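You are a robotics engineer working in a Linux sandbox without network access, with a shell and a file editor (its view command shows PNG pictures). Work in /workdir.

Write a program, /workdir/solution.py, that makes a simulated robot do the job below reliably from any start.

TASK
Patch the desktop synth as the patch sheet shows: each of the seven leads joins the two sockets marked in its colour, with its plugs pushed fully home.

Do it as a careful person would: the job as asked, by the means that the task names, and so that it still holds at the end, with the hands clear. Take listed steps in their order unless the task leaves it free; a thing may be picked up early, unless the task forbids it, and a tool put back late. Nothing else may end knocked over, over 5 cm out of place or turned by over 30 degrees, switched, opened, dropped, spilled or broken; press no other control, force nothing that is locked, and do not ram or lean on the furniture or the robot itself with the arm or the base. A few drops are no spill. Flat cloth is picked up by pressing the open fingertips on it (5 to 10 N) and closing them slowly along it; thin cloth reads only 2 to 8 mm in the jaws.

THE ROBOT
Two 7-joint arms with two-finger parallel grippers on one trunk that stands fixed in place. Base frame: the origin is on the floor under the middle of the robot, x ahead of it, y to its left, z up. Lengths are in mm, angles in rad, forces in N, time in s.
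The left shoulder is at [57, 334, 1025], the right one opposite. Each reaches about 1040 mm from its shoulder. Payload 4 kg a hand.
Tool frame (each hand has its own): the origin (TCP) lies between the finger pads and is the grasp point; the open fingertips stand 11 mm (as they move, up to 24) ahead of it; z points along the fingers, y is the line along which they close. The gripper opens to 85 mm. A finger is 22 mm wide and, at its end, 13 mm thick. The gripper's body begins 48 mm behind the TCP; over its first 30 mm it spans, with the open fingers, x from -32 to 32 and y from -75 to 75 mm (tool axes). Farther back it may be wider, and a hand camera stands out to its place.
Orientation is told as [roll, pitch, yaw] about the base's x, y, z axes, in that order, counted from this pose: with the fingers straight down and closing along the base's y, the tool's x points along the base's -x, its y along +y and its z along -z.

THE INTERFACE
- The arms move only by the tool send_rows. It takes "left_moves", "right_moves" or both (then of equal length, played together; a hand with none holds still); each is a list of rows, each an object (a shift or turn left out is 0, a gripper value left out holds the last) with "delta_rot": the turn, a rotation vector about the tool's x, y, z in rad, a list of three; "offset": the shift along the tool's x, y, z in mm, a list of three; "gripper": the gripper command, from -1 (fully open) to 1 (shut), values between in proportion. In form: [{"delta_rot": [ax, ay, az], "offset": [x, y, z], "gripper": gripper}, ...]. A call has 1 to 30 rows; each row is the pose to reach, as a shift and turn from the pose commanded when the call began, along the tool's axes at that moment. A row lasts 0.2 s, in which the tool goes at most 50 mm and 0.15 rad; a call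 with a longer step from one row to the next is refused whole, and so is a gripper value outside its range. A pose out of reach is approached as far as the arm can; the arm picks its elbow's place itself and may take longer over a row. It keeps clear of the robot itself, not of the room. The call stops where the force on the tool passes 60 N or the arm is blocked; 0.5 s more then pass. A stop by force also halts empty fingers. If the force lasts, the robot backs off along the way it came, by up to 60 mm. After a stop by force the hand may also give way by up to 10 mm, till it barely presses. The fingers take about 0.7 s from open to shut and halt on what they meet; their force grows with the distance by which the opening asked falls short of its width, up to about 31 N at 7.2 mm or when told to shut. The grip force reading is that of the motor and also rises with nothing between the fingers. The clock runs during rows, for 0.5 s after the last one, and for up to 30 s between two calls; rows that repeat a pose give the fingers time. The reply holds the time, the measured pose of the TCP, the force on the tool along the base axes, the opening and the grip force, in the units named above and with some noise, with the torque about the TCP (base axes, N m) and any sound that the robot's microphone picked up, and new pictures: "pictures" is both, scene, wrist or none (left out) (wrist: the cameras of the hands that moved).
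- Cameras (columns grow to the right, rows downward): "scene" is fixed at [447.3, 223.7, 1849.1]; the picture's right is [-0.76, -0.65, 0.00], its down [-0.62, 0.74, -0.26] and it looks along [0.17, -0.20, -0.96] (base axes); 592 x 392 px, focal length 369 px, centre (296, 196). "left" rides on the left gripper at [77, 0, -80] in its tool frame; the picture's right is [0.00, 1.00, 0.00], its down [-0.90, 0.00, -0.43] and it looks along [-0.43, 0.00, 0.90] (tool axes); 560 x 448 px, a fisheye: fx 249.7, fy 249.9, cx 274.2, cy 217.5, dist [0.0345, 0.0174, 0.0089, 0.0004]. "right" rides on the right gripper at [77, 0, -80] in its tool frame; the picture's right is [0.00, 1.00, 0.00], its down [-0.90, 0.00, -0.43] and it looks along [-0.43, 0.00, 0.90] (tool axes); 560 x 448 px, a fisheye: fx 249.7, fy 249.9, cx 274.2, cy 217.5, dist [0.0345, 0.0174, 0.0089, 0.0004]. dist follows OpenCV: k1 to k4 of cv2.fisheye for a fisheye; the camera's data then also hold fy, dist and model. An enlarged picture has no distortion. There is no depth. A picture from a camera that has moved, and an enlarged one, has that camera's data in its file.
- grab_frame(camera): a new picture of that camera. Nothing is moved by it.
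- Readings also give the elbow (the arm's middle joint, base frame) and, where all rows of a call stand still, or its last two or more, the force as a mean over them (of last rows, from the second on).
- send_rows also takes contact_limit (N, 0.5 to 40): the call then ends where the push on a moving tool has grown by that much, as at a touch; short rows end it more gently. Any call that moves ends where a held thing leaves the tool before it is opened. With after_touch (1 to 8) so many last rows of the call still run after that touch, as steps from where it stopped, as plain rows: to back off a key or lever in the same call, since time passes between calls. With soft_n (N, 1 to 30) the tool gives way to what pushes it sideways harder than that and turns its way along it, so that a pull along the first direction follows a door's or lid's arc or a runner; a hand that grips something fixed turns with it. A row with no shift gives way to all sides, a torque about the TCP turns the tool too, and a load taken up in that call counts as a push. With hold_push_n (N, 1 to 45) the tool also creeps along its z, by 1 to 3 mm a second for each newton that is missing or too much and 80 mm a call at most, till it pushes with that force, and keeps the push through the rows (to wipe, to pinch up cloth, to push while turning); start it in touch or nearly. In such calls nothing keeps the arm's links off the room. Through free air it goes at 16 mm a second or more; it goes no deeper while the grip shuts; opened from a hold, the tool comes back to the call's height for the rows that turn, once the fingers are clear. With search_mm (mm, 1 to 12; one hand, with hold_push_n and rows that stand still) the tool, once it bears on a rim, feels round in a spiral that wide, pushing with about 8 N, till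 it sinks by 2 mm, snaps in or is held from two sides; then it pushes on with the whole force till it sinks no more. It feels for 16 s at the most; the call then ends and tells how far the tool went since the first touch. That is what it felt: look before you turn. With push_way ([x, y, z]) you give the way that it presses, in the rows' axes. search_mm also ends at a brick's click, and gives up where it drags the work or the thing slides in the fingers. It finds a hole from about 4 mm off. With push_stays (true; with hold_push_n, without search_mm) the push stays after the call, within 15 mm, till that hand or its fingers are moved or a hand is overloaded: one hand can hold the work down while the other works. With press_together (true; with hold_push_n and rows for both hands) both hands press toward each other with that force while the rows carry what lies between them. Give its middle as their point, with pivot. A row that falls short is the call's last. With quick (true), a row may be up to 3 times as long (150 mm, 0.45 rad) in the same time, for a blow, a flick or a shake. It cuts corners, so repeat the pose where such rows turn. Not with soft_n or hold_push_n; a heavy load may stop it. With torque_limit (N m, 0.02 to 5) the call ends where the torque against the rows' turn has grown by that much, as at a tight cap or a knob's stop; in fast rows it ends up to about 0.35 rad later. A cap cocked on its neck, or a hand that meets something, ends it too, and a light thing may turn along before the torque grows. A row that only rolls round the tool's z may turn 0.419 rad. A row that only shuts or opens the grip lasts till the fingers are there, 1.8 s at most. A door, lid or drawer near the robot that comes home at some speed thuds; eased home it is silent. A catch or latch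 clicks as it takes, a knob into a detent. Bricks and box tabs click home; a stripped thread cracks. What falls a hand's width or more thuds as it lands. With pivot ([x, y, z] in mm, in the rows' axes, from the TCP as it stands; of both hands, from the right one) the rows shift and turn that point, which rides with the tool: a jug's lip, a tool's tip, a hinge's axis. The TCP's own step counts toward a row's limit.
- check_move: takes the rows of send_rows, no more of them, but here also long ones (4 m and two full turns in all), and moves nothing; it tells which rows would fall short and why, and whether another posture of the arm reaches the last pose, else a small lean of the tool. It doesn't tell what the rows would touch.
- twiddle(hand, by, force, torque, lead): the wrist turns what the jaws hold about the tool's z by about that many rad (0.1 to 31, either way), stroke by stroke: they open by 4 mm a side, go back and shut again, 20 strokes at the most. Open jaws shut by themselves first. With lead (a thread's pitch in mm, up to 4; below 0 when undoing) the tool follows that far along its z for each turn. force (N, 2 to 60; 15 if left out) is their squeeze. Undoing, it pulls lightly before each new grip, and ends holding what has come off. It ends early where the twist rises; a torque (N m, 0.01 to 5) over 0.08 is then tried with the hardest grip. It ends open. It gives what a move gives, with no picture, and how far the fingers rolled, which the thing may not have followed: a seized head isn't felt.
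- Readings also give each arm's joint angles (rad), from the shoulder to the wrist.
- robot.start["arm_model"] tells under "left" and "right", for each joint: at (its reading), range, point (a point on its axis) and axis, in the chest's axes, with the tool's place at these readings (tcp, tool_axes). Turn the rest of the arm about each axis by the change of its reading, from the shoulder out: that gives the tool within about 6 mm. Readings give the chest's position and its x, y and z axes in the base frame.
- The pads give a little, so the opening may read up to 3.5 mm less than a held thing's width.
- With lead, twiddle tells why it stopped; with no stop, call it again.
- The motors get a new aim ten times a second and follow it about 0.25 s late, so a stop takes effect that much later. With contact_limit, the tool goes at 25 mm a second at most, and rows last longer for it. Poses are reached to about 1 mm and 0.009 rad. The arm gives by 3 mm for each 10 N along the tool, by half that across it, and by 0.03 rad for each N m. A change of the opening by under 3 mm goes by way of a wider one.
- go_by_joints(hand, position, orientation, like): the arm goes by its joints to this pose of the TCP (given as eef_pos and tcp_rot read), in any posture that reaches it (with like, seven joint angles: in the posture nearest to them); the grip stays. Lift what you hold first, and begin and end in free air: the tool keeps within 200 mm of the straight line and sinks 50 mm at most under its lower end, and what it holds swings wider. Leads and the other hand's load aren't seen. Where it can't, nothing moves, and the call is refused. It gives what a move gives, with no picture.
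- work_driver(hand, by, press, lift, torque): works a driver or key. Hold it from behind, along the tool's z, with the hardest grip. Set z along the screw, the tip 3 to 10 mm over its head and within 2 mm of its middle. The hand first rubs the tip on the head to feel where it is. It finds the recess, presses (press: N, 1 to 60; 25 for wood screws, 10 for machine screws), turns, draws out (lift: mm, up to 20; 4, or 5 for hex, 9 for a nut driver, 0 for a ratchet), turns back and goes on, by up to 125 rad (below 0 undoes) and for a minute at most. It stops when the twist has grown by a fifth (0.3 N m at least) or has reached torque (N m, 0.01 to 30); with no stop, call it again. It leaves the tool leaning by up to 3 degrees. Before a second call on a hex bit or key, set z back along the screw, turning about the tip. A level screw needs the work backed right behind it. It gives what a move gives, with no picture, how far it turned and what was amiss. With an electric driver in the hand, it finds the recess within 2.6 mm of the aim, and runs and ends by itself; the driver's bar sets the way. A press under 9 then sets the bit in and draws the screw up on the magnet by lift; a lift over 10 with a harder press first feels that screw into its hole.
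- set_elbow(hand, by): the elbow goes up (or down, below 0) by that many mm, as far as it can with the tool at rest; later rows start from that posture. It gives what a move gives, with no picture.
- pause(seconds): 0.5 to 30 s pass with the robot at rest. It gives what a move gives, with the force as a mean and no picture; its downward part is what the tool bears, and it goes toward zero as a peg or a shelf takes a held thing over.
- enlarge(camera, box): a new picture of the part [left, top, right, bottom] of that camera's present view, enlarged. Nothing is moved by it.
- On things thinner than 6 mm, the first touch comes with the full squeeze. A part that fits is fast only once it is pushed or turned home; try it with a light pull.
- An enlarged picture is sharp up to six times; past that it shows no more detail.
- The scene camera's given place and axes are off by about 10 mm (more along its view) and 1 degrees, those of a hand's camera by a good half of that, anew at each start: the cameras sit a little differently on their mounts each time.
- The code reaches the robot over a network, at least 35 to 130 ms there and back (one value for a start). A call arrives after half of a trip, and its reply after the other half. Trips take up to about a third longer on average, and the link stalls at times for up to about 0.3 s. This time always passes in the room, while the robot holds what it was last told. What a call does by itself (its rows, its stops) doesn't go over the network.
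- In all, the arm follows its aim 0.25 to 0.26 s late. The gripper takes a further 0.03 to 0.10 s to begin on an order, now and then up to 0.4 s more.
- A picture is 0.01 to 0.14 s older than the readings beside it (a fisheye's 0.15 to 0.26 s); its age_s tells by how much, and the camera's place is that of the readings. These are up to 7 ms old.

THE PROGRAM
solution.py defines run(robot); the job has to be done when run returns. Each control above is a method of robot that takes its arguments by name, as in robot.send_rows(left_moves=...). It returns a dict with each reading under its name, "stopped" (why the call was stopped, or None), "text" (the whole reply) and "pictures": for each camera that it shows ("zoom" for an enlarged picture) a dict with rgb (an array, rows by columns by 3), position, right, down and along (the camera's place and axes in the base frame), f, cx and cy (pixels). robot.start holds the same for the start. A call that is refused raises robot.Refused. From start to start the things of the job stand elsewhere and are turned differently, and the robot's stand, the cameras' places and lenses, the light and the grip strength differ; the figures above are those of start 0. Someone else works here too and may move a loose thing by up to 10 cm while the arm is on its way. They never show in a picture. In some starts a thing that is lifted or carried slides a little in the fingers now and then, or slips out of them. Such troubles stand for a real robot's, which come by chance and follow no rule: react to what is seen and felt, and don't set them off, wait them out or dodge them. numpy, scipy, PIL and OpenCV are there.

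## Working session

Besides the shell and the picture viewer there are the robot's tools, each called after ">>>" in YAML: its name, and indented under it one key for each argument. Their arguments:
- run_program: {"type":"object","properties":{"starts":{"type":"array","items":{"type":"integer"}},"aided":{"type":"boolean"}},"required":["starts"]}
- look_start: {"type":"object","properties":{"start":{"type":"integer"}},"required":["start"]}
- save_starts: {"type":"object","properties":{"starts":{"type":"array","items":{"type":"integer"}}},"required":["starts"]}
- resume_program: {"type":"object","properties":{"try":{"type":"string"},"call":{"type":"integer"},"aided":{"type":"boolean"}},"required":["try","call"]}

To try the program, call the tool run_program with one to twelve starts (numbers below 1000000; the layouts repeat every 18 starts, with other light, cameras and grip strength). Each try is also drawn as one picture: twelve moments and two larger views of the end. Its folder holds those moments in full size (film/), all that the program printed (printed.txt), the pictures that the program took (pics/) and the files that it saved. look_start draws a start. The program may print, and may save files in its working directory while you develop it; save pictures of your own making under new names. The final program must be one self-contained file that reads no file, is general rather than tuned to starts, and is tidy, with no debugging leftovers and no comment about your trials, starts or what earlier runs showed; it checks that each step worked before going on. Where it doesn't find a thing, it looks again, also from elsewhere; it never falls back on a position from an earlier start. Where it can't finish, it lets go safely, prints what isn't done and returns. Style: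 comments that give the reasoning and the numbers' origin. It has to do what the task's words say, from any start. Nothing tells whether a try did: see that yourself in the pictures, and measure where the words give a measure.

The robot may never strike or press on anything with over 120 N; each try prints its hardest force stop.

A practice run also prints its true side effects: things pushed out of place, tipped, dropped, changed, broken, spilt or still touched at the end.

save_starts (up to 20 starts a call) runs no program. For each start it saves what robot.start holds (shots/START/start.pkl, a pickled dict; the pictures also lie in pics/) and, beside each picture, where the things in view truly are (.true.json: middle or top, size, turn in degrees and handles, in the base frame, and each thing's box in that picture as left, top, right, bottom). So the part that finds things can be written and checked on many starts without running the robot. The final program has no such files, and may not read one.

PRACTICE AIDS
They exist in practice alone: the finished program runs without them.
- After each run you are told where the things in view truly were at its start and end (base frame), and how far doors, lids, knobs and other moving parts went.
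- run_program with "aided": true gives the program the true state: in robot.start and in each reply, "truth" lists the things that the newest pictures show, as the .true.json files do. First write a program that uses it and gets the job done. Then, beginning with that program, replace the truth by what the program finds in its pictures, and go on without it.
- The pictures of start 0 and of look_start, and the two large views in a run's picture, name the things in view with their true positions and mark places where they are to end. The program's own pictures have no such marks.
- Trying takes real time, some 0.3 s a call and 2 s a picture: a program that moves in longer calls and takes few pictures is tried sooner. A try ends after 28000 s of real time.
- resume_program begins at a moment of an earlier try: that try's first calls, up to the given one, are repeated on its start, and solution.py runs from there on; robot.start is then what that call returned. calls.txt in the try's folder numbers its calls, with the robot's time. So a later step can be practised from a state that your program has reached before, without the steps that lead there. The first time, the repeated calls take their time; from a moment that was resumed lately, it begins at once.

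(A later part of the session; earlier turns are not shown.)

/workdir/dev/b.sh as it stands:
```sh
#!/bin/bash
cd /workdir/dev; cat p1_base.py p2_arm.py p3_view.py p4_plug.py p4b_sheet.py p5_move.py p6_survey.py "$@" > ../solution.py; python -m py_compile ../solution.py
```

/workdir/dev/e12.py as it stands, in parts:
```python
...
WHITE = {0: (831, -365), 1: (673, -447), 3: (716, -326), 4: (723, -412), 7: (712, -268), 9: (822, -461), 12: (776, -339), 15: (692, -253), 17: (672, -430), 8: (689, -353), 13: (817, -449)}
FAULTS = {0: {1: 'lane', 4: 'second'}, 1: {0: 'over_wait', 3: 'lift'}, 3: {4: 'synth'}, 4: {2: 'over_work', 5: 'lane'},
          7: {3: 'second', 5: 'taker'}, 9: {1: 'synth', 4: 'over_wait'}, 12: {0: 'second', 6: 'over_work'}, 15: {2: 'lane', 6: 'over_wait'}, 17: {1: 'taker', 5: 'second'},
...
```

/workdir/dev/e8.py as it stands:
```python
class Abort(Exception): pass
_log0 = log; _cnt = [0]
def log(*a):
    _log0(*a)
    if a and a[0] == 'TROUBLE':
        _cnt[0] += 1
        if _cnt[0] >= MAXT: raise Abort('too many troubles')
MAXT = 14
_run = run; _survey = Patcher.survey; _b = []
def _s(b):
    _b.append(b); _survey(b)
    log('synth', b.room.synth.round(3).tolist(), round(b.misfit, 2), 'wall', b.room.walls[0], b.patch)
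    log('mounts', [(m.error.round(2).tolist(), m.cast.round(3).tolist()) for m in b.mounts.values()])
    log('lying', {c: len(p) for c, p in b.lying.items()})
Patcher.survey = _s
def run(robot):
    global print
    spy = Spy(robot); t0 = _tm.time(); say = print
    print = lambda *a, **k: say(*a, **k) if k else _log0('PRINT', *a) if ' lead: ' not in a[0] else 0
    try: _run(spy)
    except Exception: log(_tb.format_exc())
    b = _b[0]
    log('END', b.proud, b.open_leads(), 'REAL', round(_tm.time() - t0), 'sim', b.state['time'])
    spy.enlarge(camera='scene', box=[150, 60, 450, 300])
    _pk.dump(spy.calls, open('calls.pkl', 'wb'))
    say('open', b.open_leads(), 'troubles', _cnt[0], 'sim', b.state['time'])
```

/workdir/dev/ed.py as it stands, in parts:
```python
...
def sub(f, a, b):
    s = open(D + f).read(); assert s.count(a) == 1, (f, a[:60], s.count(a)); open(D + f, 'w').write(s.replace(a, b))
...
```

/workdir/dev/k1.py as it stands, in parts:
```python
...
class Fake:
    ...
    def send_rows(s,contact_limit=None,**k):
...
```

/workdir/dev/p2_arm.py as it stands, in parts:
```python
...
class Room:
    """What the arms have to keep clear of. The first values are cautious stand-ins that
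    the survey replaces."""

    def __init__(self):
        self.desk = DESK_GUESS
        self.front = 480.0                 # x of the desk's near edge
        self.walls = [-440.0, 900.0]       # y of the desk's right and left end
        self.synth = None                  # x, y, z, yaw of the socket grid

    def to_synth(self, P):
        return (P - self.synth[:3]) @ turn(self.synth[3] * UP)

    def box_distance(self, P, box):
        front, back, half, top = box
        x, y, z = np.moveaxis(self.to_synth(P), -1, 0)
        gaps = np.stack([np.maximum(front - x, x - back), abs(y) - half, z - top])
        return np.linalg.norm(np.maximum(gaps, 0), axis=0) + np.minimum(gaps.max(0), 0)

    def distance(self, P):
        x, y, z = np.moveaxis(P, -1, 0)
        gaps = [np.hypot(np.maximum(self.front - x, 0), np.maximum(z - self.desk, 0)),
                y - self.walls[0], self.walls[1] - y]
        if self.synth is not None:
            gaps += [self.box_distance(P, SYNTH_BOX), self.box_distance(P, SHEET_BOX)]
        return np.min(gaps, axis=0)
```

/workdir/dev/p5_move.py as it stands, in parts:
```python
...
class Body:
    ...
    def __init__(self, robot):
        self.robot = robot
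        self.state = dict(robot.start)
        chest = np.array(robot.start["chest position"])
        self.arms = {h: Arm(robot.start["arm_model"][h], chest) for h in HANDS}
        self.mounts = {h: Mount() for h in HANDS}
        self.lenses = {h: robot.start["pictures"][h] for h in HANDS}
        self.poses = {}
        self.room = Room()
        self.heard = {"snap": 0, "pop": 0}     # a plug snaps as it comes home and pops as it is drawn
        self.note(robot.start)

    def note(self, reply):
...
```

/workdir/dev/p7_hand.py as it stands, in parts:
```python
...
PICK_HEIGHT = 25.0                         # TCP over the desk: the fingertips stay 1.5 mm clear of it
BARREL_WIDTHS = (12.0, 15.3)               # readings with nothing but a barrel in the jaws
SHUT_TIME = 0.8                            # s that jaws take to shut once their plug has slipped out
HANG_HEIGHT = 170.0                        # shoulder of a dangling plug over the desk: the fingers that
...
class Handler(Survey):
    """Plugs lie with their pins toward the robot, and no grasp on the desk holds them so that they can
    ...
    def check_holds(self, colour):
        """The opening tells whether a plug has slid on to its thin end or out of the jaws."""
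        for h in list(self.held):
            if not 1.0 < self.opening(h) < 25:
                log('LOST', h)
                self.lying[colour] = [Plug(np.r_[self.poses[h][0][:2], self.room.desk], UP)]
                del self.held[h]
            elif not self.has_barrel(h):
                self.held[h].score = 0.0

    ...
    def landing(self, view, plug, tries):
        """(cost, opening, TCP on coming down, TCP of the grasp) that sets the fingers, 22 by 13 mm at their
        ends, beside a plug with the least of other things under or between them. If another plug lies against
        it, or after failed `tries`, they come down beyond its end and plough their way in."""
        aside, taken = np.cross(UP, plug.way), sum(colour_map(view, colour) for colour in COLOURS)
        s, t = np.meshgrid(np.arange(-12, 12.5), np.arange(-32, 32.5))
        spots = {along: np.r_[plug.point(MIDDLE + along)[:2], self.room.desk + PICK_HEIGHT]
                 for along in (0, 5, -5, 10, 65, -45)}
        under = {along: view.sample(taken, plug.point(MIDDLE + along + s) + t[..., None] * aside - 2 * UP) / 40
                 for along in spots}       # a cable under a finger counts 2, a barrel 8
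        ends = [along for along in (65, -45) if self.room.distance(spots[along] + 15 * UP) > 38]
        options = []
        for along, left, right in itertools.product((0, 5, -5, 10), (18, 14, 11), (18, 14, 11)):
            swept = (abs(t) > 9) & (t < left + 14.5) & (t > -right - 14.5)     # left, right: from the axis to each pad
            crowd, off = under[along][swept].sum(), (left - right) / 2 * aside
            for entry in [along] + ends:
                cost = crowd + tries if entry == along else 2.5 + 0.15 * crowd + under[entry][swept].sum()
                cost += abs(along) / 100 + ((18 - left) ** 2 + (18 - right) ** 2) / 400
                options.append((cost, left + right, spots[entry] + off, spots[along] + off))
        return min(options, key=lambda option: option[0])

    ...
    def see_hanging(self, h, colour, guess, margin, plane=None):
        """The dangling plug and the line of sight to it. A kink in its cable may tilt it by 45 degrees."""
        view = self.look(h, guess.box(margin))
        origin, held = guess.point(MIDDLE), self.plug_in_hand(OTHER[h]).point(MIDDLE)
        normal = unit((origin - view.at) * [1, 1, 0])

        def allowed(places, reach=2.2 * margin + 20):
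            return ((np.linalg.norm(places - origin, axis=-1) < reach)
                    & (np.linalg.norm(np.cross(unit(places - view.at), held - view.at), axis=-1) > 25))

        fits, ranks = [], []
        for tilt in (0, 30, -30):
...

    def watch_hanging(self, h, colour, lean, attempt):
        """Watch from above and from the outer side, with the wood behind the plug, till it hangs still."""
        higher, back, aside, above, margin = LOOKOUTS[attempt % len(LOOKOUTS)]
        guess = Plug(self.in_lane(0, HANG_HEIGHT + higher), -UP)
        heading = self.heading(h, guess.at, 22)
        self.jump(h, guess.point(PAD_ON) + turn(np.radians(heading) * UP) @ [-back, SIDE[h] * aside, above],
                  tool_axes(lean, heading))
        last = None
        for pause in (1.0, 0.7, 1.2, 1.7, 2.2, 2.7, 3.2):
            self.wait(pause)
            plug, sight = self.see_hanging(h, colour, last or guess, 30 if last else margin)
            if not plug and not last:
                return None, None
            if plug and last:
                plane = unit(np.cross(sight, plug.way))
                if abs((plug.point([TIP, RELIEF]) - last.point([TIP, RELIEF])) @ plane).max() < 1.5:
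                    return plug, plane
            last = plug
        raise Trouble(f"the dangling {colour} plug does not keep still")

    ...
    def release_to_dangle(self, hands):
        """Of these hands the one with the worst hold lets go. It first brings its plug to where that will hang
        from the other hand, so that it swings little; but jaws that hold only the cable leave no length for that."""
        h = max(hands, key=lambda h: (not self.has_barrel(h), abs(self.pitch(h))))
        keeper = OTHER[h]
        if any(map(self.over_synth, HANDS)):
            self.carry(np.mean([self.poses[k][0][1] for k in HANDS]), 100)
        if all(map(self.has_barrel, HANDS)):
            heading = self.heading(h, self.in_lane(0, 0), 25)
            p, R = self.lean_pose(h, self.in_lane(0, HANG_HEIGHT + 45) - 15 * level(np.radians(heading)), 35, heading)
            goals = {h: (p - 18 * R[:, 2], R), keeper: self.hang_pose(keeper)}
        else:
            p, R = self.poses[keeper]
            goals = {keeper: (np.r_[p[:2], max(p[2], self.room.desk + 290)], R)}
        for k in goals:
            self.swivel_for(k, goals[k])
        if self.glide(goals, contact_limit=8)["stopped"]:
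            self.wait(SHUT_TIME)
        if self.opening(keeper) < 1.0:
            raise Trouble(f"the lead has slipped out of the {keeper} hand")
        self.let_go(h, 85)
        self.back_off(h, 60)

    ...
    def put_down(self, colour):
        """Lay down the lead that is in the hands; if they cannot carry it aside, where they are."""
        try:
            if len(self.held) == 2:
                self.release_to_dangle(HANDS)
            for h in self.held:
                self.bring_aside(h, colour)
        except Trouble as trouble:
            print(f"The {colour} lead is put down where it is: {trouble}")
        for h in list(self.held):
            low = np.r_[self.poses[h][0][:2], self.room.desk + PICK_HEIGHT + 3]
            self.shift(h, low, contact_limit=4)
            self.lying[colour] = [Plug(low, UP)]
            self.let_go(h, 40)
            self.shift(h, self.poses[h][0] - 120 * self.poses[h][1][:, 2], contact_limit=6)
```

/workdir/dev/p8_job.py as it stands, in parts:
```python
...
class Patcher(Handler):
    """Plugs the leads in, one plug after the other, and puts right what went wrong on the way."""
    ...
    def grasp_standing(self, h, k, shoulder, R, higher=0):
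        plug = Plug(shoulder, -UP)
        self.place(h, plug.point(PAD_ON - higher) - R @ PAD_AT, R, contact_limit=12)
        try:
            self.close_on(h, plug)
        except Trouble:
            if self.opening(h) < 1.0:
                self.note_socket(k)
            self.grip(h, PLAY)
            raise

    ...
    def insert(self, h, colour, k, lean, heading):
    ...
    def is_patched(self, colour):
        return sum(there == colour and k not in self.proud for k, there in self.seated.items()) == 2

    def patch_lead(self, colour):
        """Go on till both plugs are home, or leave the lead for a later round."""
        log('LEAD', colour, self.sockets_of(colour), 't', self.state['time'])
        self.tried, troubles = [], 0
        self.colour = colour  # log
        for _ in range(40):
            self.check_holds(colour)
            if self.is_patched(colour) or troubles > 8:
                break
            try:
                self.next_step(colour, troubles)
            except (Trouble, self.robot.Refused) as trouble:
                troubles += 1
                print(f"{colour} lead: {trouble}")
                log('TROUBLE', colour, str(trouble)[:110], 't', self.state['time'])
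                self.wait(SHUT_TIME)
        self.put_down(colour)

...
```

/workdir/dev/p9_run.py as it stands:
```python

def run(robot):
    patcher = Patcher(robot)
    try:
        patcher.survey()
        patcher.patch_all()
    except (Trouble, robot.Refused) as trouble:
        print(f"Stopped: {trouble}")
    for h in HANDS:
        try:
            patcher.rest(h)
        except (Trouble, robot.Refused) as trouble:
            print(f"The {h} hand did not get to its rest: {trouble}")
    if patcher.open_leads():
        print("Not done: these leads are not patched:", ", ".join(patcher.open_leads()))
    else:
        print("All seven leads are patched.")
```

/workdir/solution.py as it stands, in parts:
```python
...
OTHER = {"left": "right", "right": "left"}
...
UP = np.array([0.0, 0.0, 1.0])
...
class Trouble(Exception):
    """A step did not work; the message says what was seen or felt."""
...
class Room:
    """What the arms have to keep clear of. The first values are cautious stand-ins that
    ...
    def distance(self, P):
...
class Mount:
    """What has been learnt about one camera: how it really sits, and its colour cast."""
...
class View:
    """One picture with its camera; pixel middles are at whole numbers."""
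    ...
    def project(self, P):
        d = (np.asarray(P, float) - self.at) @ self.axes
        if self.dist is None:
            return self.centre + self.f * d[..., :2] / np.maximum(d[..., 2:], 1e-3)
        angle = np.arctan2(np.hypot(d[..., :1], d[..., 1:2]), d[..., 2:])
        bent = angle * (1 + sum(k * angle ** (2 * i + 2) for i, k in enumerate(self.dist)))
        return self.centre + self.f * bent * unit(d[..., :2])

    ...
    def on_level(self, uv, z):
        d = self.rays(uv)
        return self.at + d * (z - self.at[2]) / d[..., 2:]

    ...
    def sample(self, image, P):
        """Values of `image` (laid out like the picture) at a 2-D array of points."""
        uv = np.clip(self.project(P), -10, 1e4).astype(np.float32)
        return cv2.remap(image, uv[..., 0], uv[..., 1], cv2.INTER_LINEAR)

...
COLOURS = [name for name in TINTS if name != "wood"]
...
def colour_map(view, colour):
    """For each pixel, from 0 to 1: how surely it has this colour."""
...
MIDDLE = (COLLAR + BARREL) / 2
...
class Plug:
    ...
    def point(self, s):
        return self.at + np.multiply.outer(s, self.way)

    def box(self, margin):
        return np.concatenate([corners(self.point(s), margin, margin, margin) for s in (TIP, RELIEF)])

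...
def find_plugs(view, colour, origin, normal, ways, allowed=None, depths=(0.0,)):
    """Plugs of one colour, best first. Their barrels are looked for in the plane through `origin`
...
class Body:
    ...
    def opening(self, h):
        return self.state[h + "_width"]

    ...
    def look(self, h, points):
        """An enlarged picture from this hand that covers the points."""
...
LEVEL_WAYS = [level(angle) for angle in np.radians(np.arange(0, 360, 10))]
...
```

```bash
cd /workdir; mkdir -p dev/old022; cp dev/p*.py dev/old022/; python - <<'E'
import sys; sys.path.insert(0,'dev')
from ed import *
sub('p7_hand.py','''        it, or after failed `tries`, they come down beyond its end and plough their way in."""
        aside, taken = np.cross(UP, plug.way), sum(colour_map(view, colour) for colour in COLOURS)
        s, t = np.meshgrid(np.arange(-12, 12.5), np.arange(-32, 32.5))
        spots = {along: np.r_[plug.point(MIDDLE + along)[:2], self.room.desk + PICK_HEIGHT]
                 for along in (0, 5, -5, 10, 65, -45)}
        under = {along: view.sample(taken, plug.point(MIDDLE + along + s) + t[..., None] * aside - 2 * UP) / 40
                 for along in spots}       # a cable under a finger counts 2, a barrel 8
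        ends = [along for along in (65, -45) if self.room.distance(spots[along] + 15 * UP) > 38]
''','''        it, or after failed `tries`, they come down beyond its end and plough their way in; but never toward
        the robot, where they could push the lead off the desk."""
        aside, taken = np.cross(UP, plug.way), sum(colour_map(view, colour) for colour in COLOURS)
        s, t = np.meshgrid(np.arange(-12, 12.5), np.arange(-32, 32.5))
        spots, under = {}, {}              # under a finger a cable counts 2, a barrel 8, the pale floor nothing
        for along in (0, 5, -5, 10, 65, -45):
            spots[along] = np.r_[plug.point(MIDDLE + along)[:2], self.room.desk + PICK_HEIGHT]
            places = plug.point(MIDDLE + along + s) + t[..., None] * aside - 2 * UP
            under[along] = view.sample(taken, places) * (places[..., 0] > self.room.front + 45) / 40
        ends = [along for along in (65, -45)
                if self.room.distance(spots[along] + 15 * UP) > 38 and np.sign(along) * plug.way[0] < 0.3]
''')
sub('p7_hand.py','''        view = self.look(h, guess.box(margin))
        origin, held =''','''        if self.opening(OTHER[h]) < EMPTY:
            raise Trouble(f"the lead has slipped out of the {OTHER[h]} hand")
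        view = self.look(h, guess.box(margin))
        origin, held =''')
sub('p7_hand.py','''SHUT_TIME = 0.8 ''','''EMPTY = 1.0                                # jaws that read less hold nothing: a cable reads 2.6 mm or more
SHUT_TIME = 0.8 ''')
sub('p7_hand.py','if not 1.0 < self.opening(h) < 25:','if not EMPTY < self.opening(h) < 25:')
sub('p7_hand.py','if self.opening(keeper) < 1.0:','if self.opening(keeper) < EMPTY:')
sub('p8_job.py','if self.opening(h) < 1.0:','if self.opening(h) < EMPTY:')
E
dev/b.sh p7_hand.py p8_job.py p9_run.py dbg.py e8.py
cat > dev/t36.py <<'E'
import sys,json,cv2,os; sys.path.insert(0,'/workdir'); os.chdir('/tmp')
import solution as S
from solution import *
from PIL import Image
def load(f):
    d=json.load(open(f[:-4]+'.json')); d['rgb']=np.array(Image.open(f).convert('RGB')); return d
b=Handler.__new__(Handler); b.room=Room(); b.room.synth=np.array([700,2000,795,0.]); b.room.walls=[-900,3000]
out=[]
for f,c,tr in [('022_start283/pics/%03d'%n,'purple',t) for n,t in ((460,1),(460,2),(494,2),(513,1),(513,2),(530,2))]:
    v=View(load('/workdir/runs/'+f+'_zoom.png'),Mount()); im=v.rgb.copy()
    for plug in find_plugs(v,c,v.on_level(v.centre,747),UP,LEVEL_WAYS)[:2]:
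        cost,op,e,p=b.landing(v,plug,tr); print(f,c,tr,plug.at.round(),plug.way.round(2),round(float(plug.score),2),round(float(cost),2),op,(e-plug.point(MIDDLE)).round(1),(p-plug.point(MIDDLE)).round(1))
        side=np.cross(UP,plug.way)
        for q,col in ((p,(255,0,0)),(e,(0,255,0))):
          q=np.r_[q[:2],745]
          for sg in (1,-1):
            pts=np.array([q+a*plug.way+sg*t*side for a,t in ((-11,op/2),(11,op/2),(11,op/2+13),(-11,op/2+13))])
            cv2.polylines(im,[v.project(pts).astype(np.int32)],True,col,1)
    out.append(cv2.resize(im,(450,450)))
cv2.imwrite('/workdir/v/a.png',np.vstack([np.hstack(out[:3]),np.hstack(out[3:])])[...,::-1])
E
python dev/t36.py
```

```text
022_start283/pics/460 purple 1 [575.  45. 747.] [-0.6  0.8  0. ] 0.8 2.28 29 [-3.7  9.9 18. ] [-3.7  9.9 18. ]
022_start283/pics/460 purple 1 [573.  12. 747.] [-0.9  0.4  0. ] 0.68 3.69 36 [-58.8  27.7  18. ] [ 4.5 -2.1 18. ]
022_start283/pics/460 purple 2 [575.  45. 747.] [-0.6  0.8  0. ] 0.8 2.9 29 [-39.1  52.   18. ] [-3.7  9.9 18. ]
022_start283/pics/460 purple 2 [573.  12. 747.] [-0.9  0.4  0. ] 0.68 3.69 36 [-58.8  27.7  18. ] [ 4.5 -2.1 18. ]
022_start283/pics/494 purple 2 [577.  50. 747.] [-0.6  0.8  0. ] 0.93 2.89 29 [-34.2  55.4  18. ] [-2.8 10.2 18. ]
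022_start283/pics/494 purple 2 [564.  21. 747.] [-0.8  0.6  0. ] 0.92 3.46 29 [-56.2  32.9  18. ] [-10.3   2.6  18. ]
022_start283/pics/513 purple 1 [524.  64. 747.] [-0.6  0.8  0. ] 0.78 1.13 36 [-6.2  7.8 18. ] [-6.2  7.8 18. ]
022_start283/pics/513 purple 1 [512.  33. 747.] [-0.9  0.3  0. ] 0.75 3.43 29 [-62.3  18.9  18. ] [-10.6   0.1  18. ]
022_start283/pics/513 purple 2 [524.  64. 747.] [-0.6  0.8  0. ] 0.78 2.13 36 [-6.2  7.8 18. ] [-6.2  7.8 18. ]
022_start283/pics/513 purple 2 [512.  33. 747.] [-0.9  0.3  0. ] 0.75 3.43 29 [-62.3  18.9  18. ] [-10.6   0.1  18. ]
022_start283/pics/530 purple 2 [522.  70. 747.] [-0.7  0.8  0. ] 0.97 2.12 36 [-6.6  7.5 18. ] [-6.6  7.5 18. ]
022_start283/pics/530 purple 2 [507.  38. 747.] [-0.9  0.4  0. ] 0.89 3.04 29 [-61.8  20.4  18. ] [-10.6   0.4  18. ]
```

View /workdir/v/a.png

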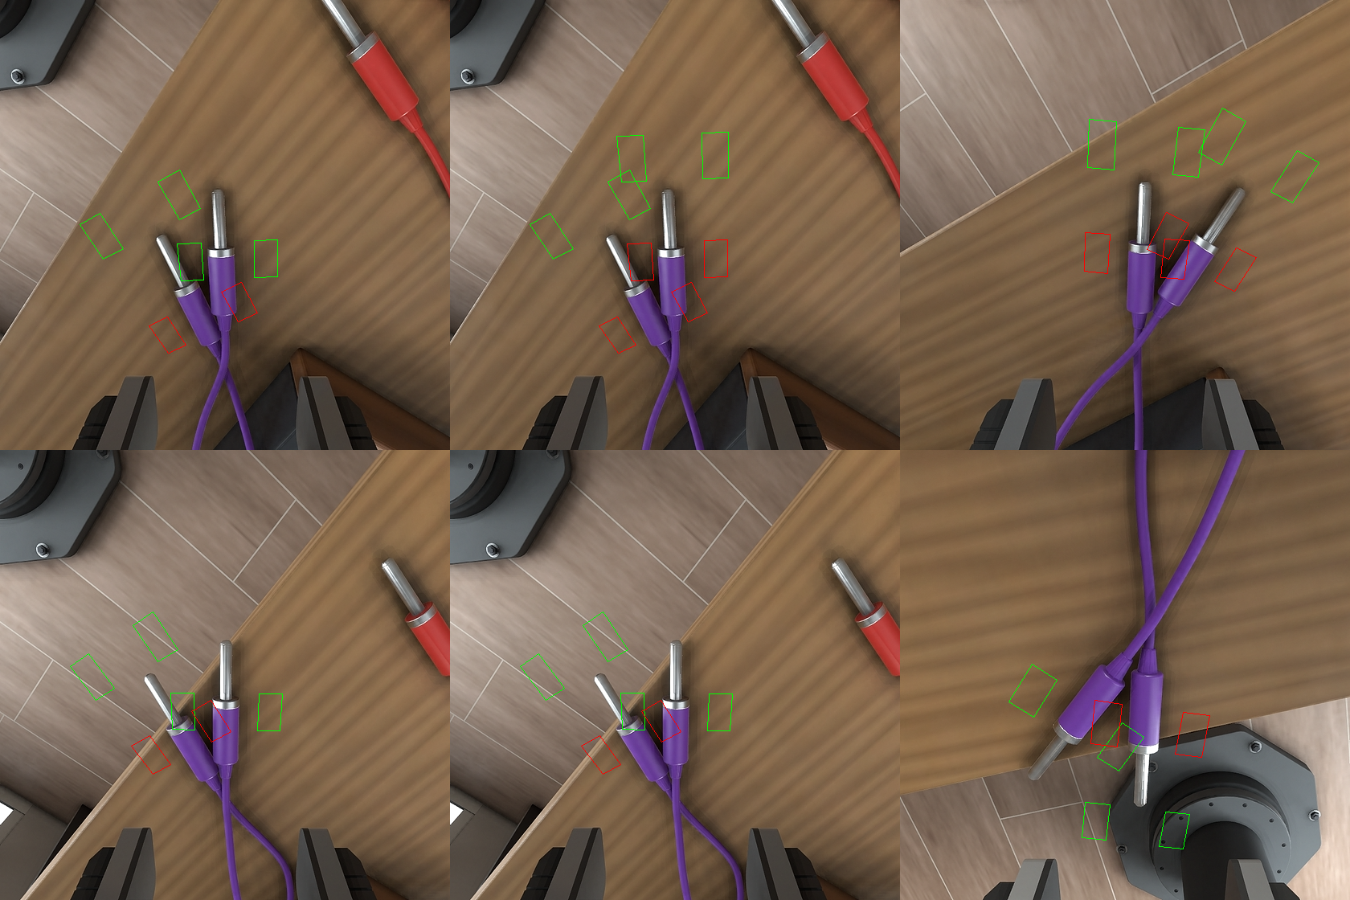

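```bash
cd /workdir; python - <<'E'
import sys; sys.path.insert(0,'dev')
from ed import *
sub('p7_hand.py','cost = crowd + tries if entry','cost = crowd + 2 * tries if entry')
sub('p5_move.py','''        self.robot = robot
        self.state''','''        self.robot = robot
        self.mishaps = (Trouble, robot.Refused, ValueError)    # the last: a fit to a picture that shows nothing
        self.state''')
sub('p7_hand.py','''        except Trouble as trouble:
            print(f"The {colour} lead is put down''','''        except self.mishaps as trouble:
            print(f"The {colour} lead is put down''')
sub('p8_job.py','except (Trouble, self.robot.Refused) as trouble:','except self.mishaps as trouble:')
s=open(D+'p9_run.py').read().replace('except (Trouble, robot.Refused) as','except patcher.mishaps as'); open(D+'p9_run.py','w').write(s)
sub('p2_arm.py','''    """What the arms have to keep clear of. The first values are cautious stand-ins that
    the survey replaces."""''','''    """What the arms have to keep clear of. The first values err on the safe side; the survey
    measures the desk's height, its right end and the synth."""''')
sub('p2_arm.py','''self.front = 480.0                 # x of the desk's near edge''','''self.front = 480.0                 # x of the desk's near edge, less 35 mm to spare''')
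E
cat > dev/e13.py <<'E'
# drop tests on the first four leads (dev only); goes before e8.py
FAULTS = ['taker', 'lane2', 'over_wait', 'lane']
_F = {'n': -1, 'done': set(), 'takes': 0, 'leads': []}
def inject(b, point, h):
    if FAULTS[_F['n']] == point and _F['n'] not in _F['done']:
        _F['done'].add(_F['n']); log('INJECT', point, h)
        b.note(b.robot.send_rows(**{h + '_moves': [{'gripper': 0.2}] * 4 + [{'gripper': 1}] * 4}))
def wrap(name, before=None, after=None):
    f = getattr(Patcher, name)
    def g(self, *a):
        if before: before(self, *a)
        r = f(self, *a)
        if after: after(self, *a)
        return r
    setattr(Patcher, name, g)
def _lead(b, colour):
    if colour not in _F['leads']: _F['leads'].append(colour)
    _F['n'] = _F['leads'].index(colour); _F['takes'] = 0
def _took(b, h, *a):
    _F['takes'] += 1
    if _F['takes'] == 2: inject(b, 'taker', OTHER[h])
def _ins(b, h, *a):
    if len(b.held) == 2: inject(b, 'over_wait', OTHER[h])
wrap('patch_lead', _lead)
wrap('watch_hanging', lambda b, h, *a: inject(b, 'lane2' if _F['takes'] else 'lane', OTHER[h]))
wrap('take', after=_took)
wrap('insert', _ins)
_order = Patcher.lead_order
def _lo(b):
    _F['order'] = _order(b)[:4]; return _F['order']
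Patcher.lead_order = _lo
Patcher.open_leads = lambda b: [c for c in _F.get('order', COLOURS) if not b.is_patched(c)]
E
sed -i 's/^MAXT = 14/MAXT = 22/' dev/e8.py
dev/b.sh p7_hand.py p8_job.py p9_run.py dbg.py e13.py e8.py
```

```text
(no output)
```

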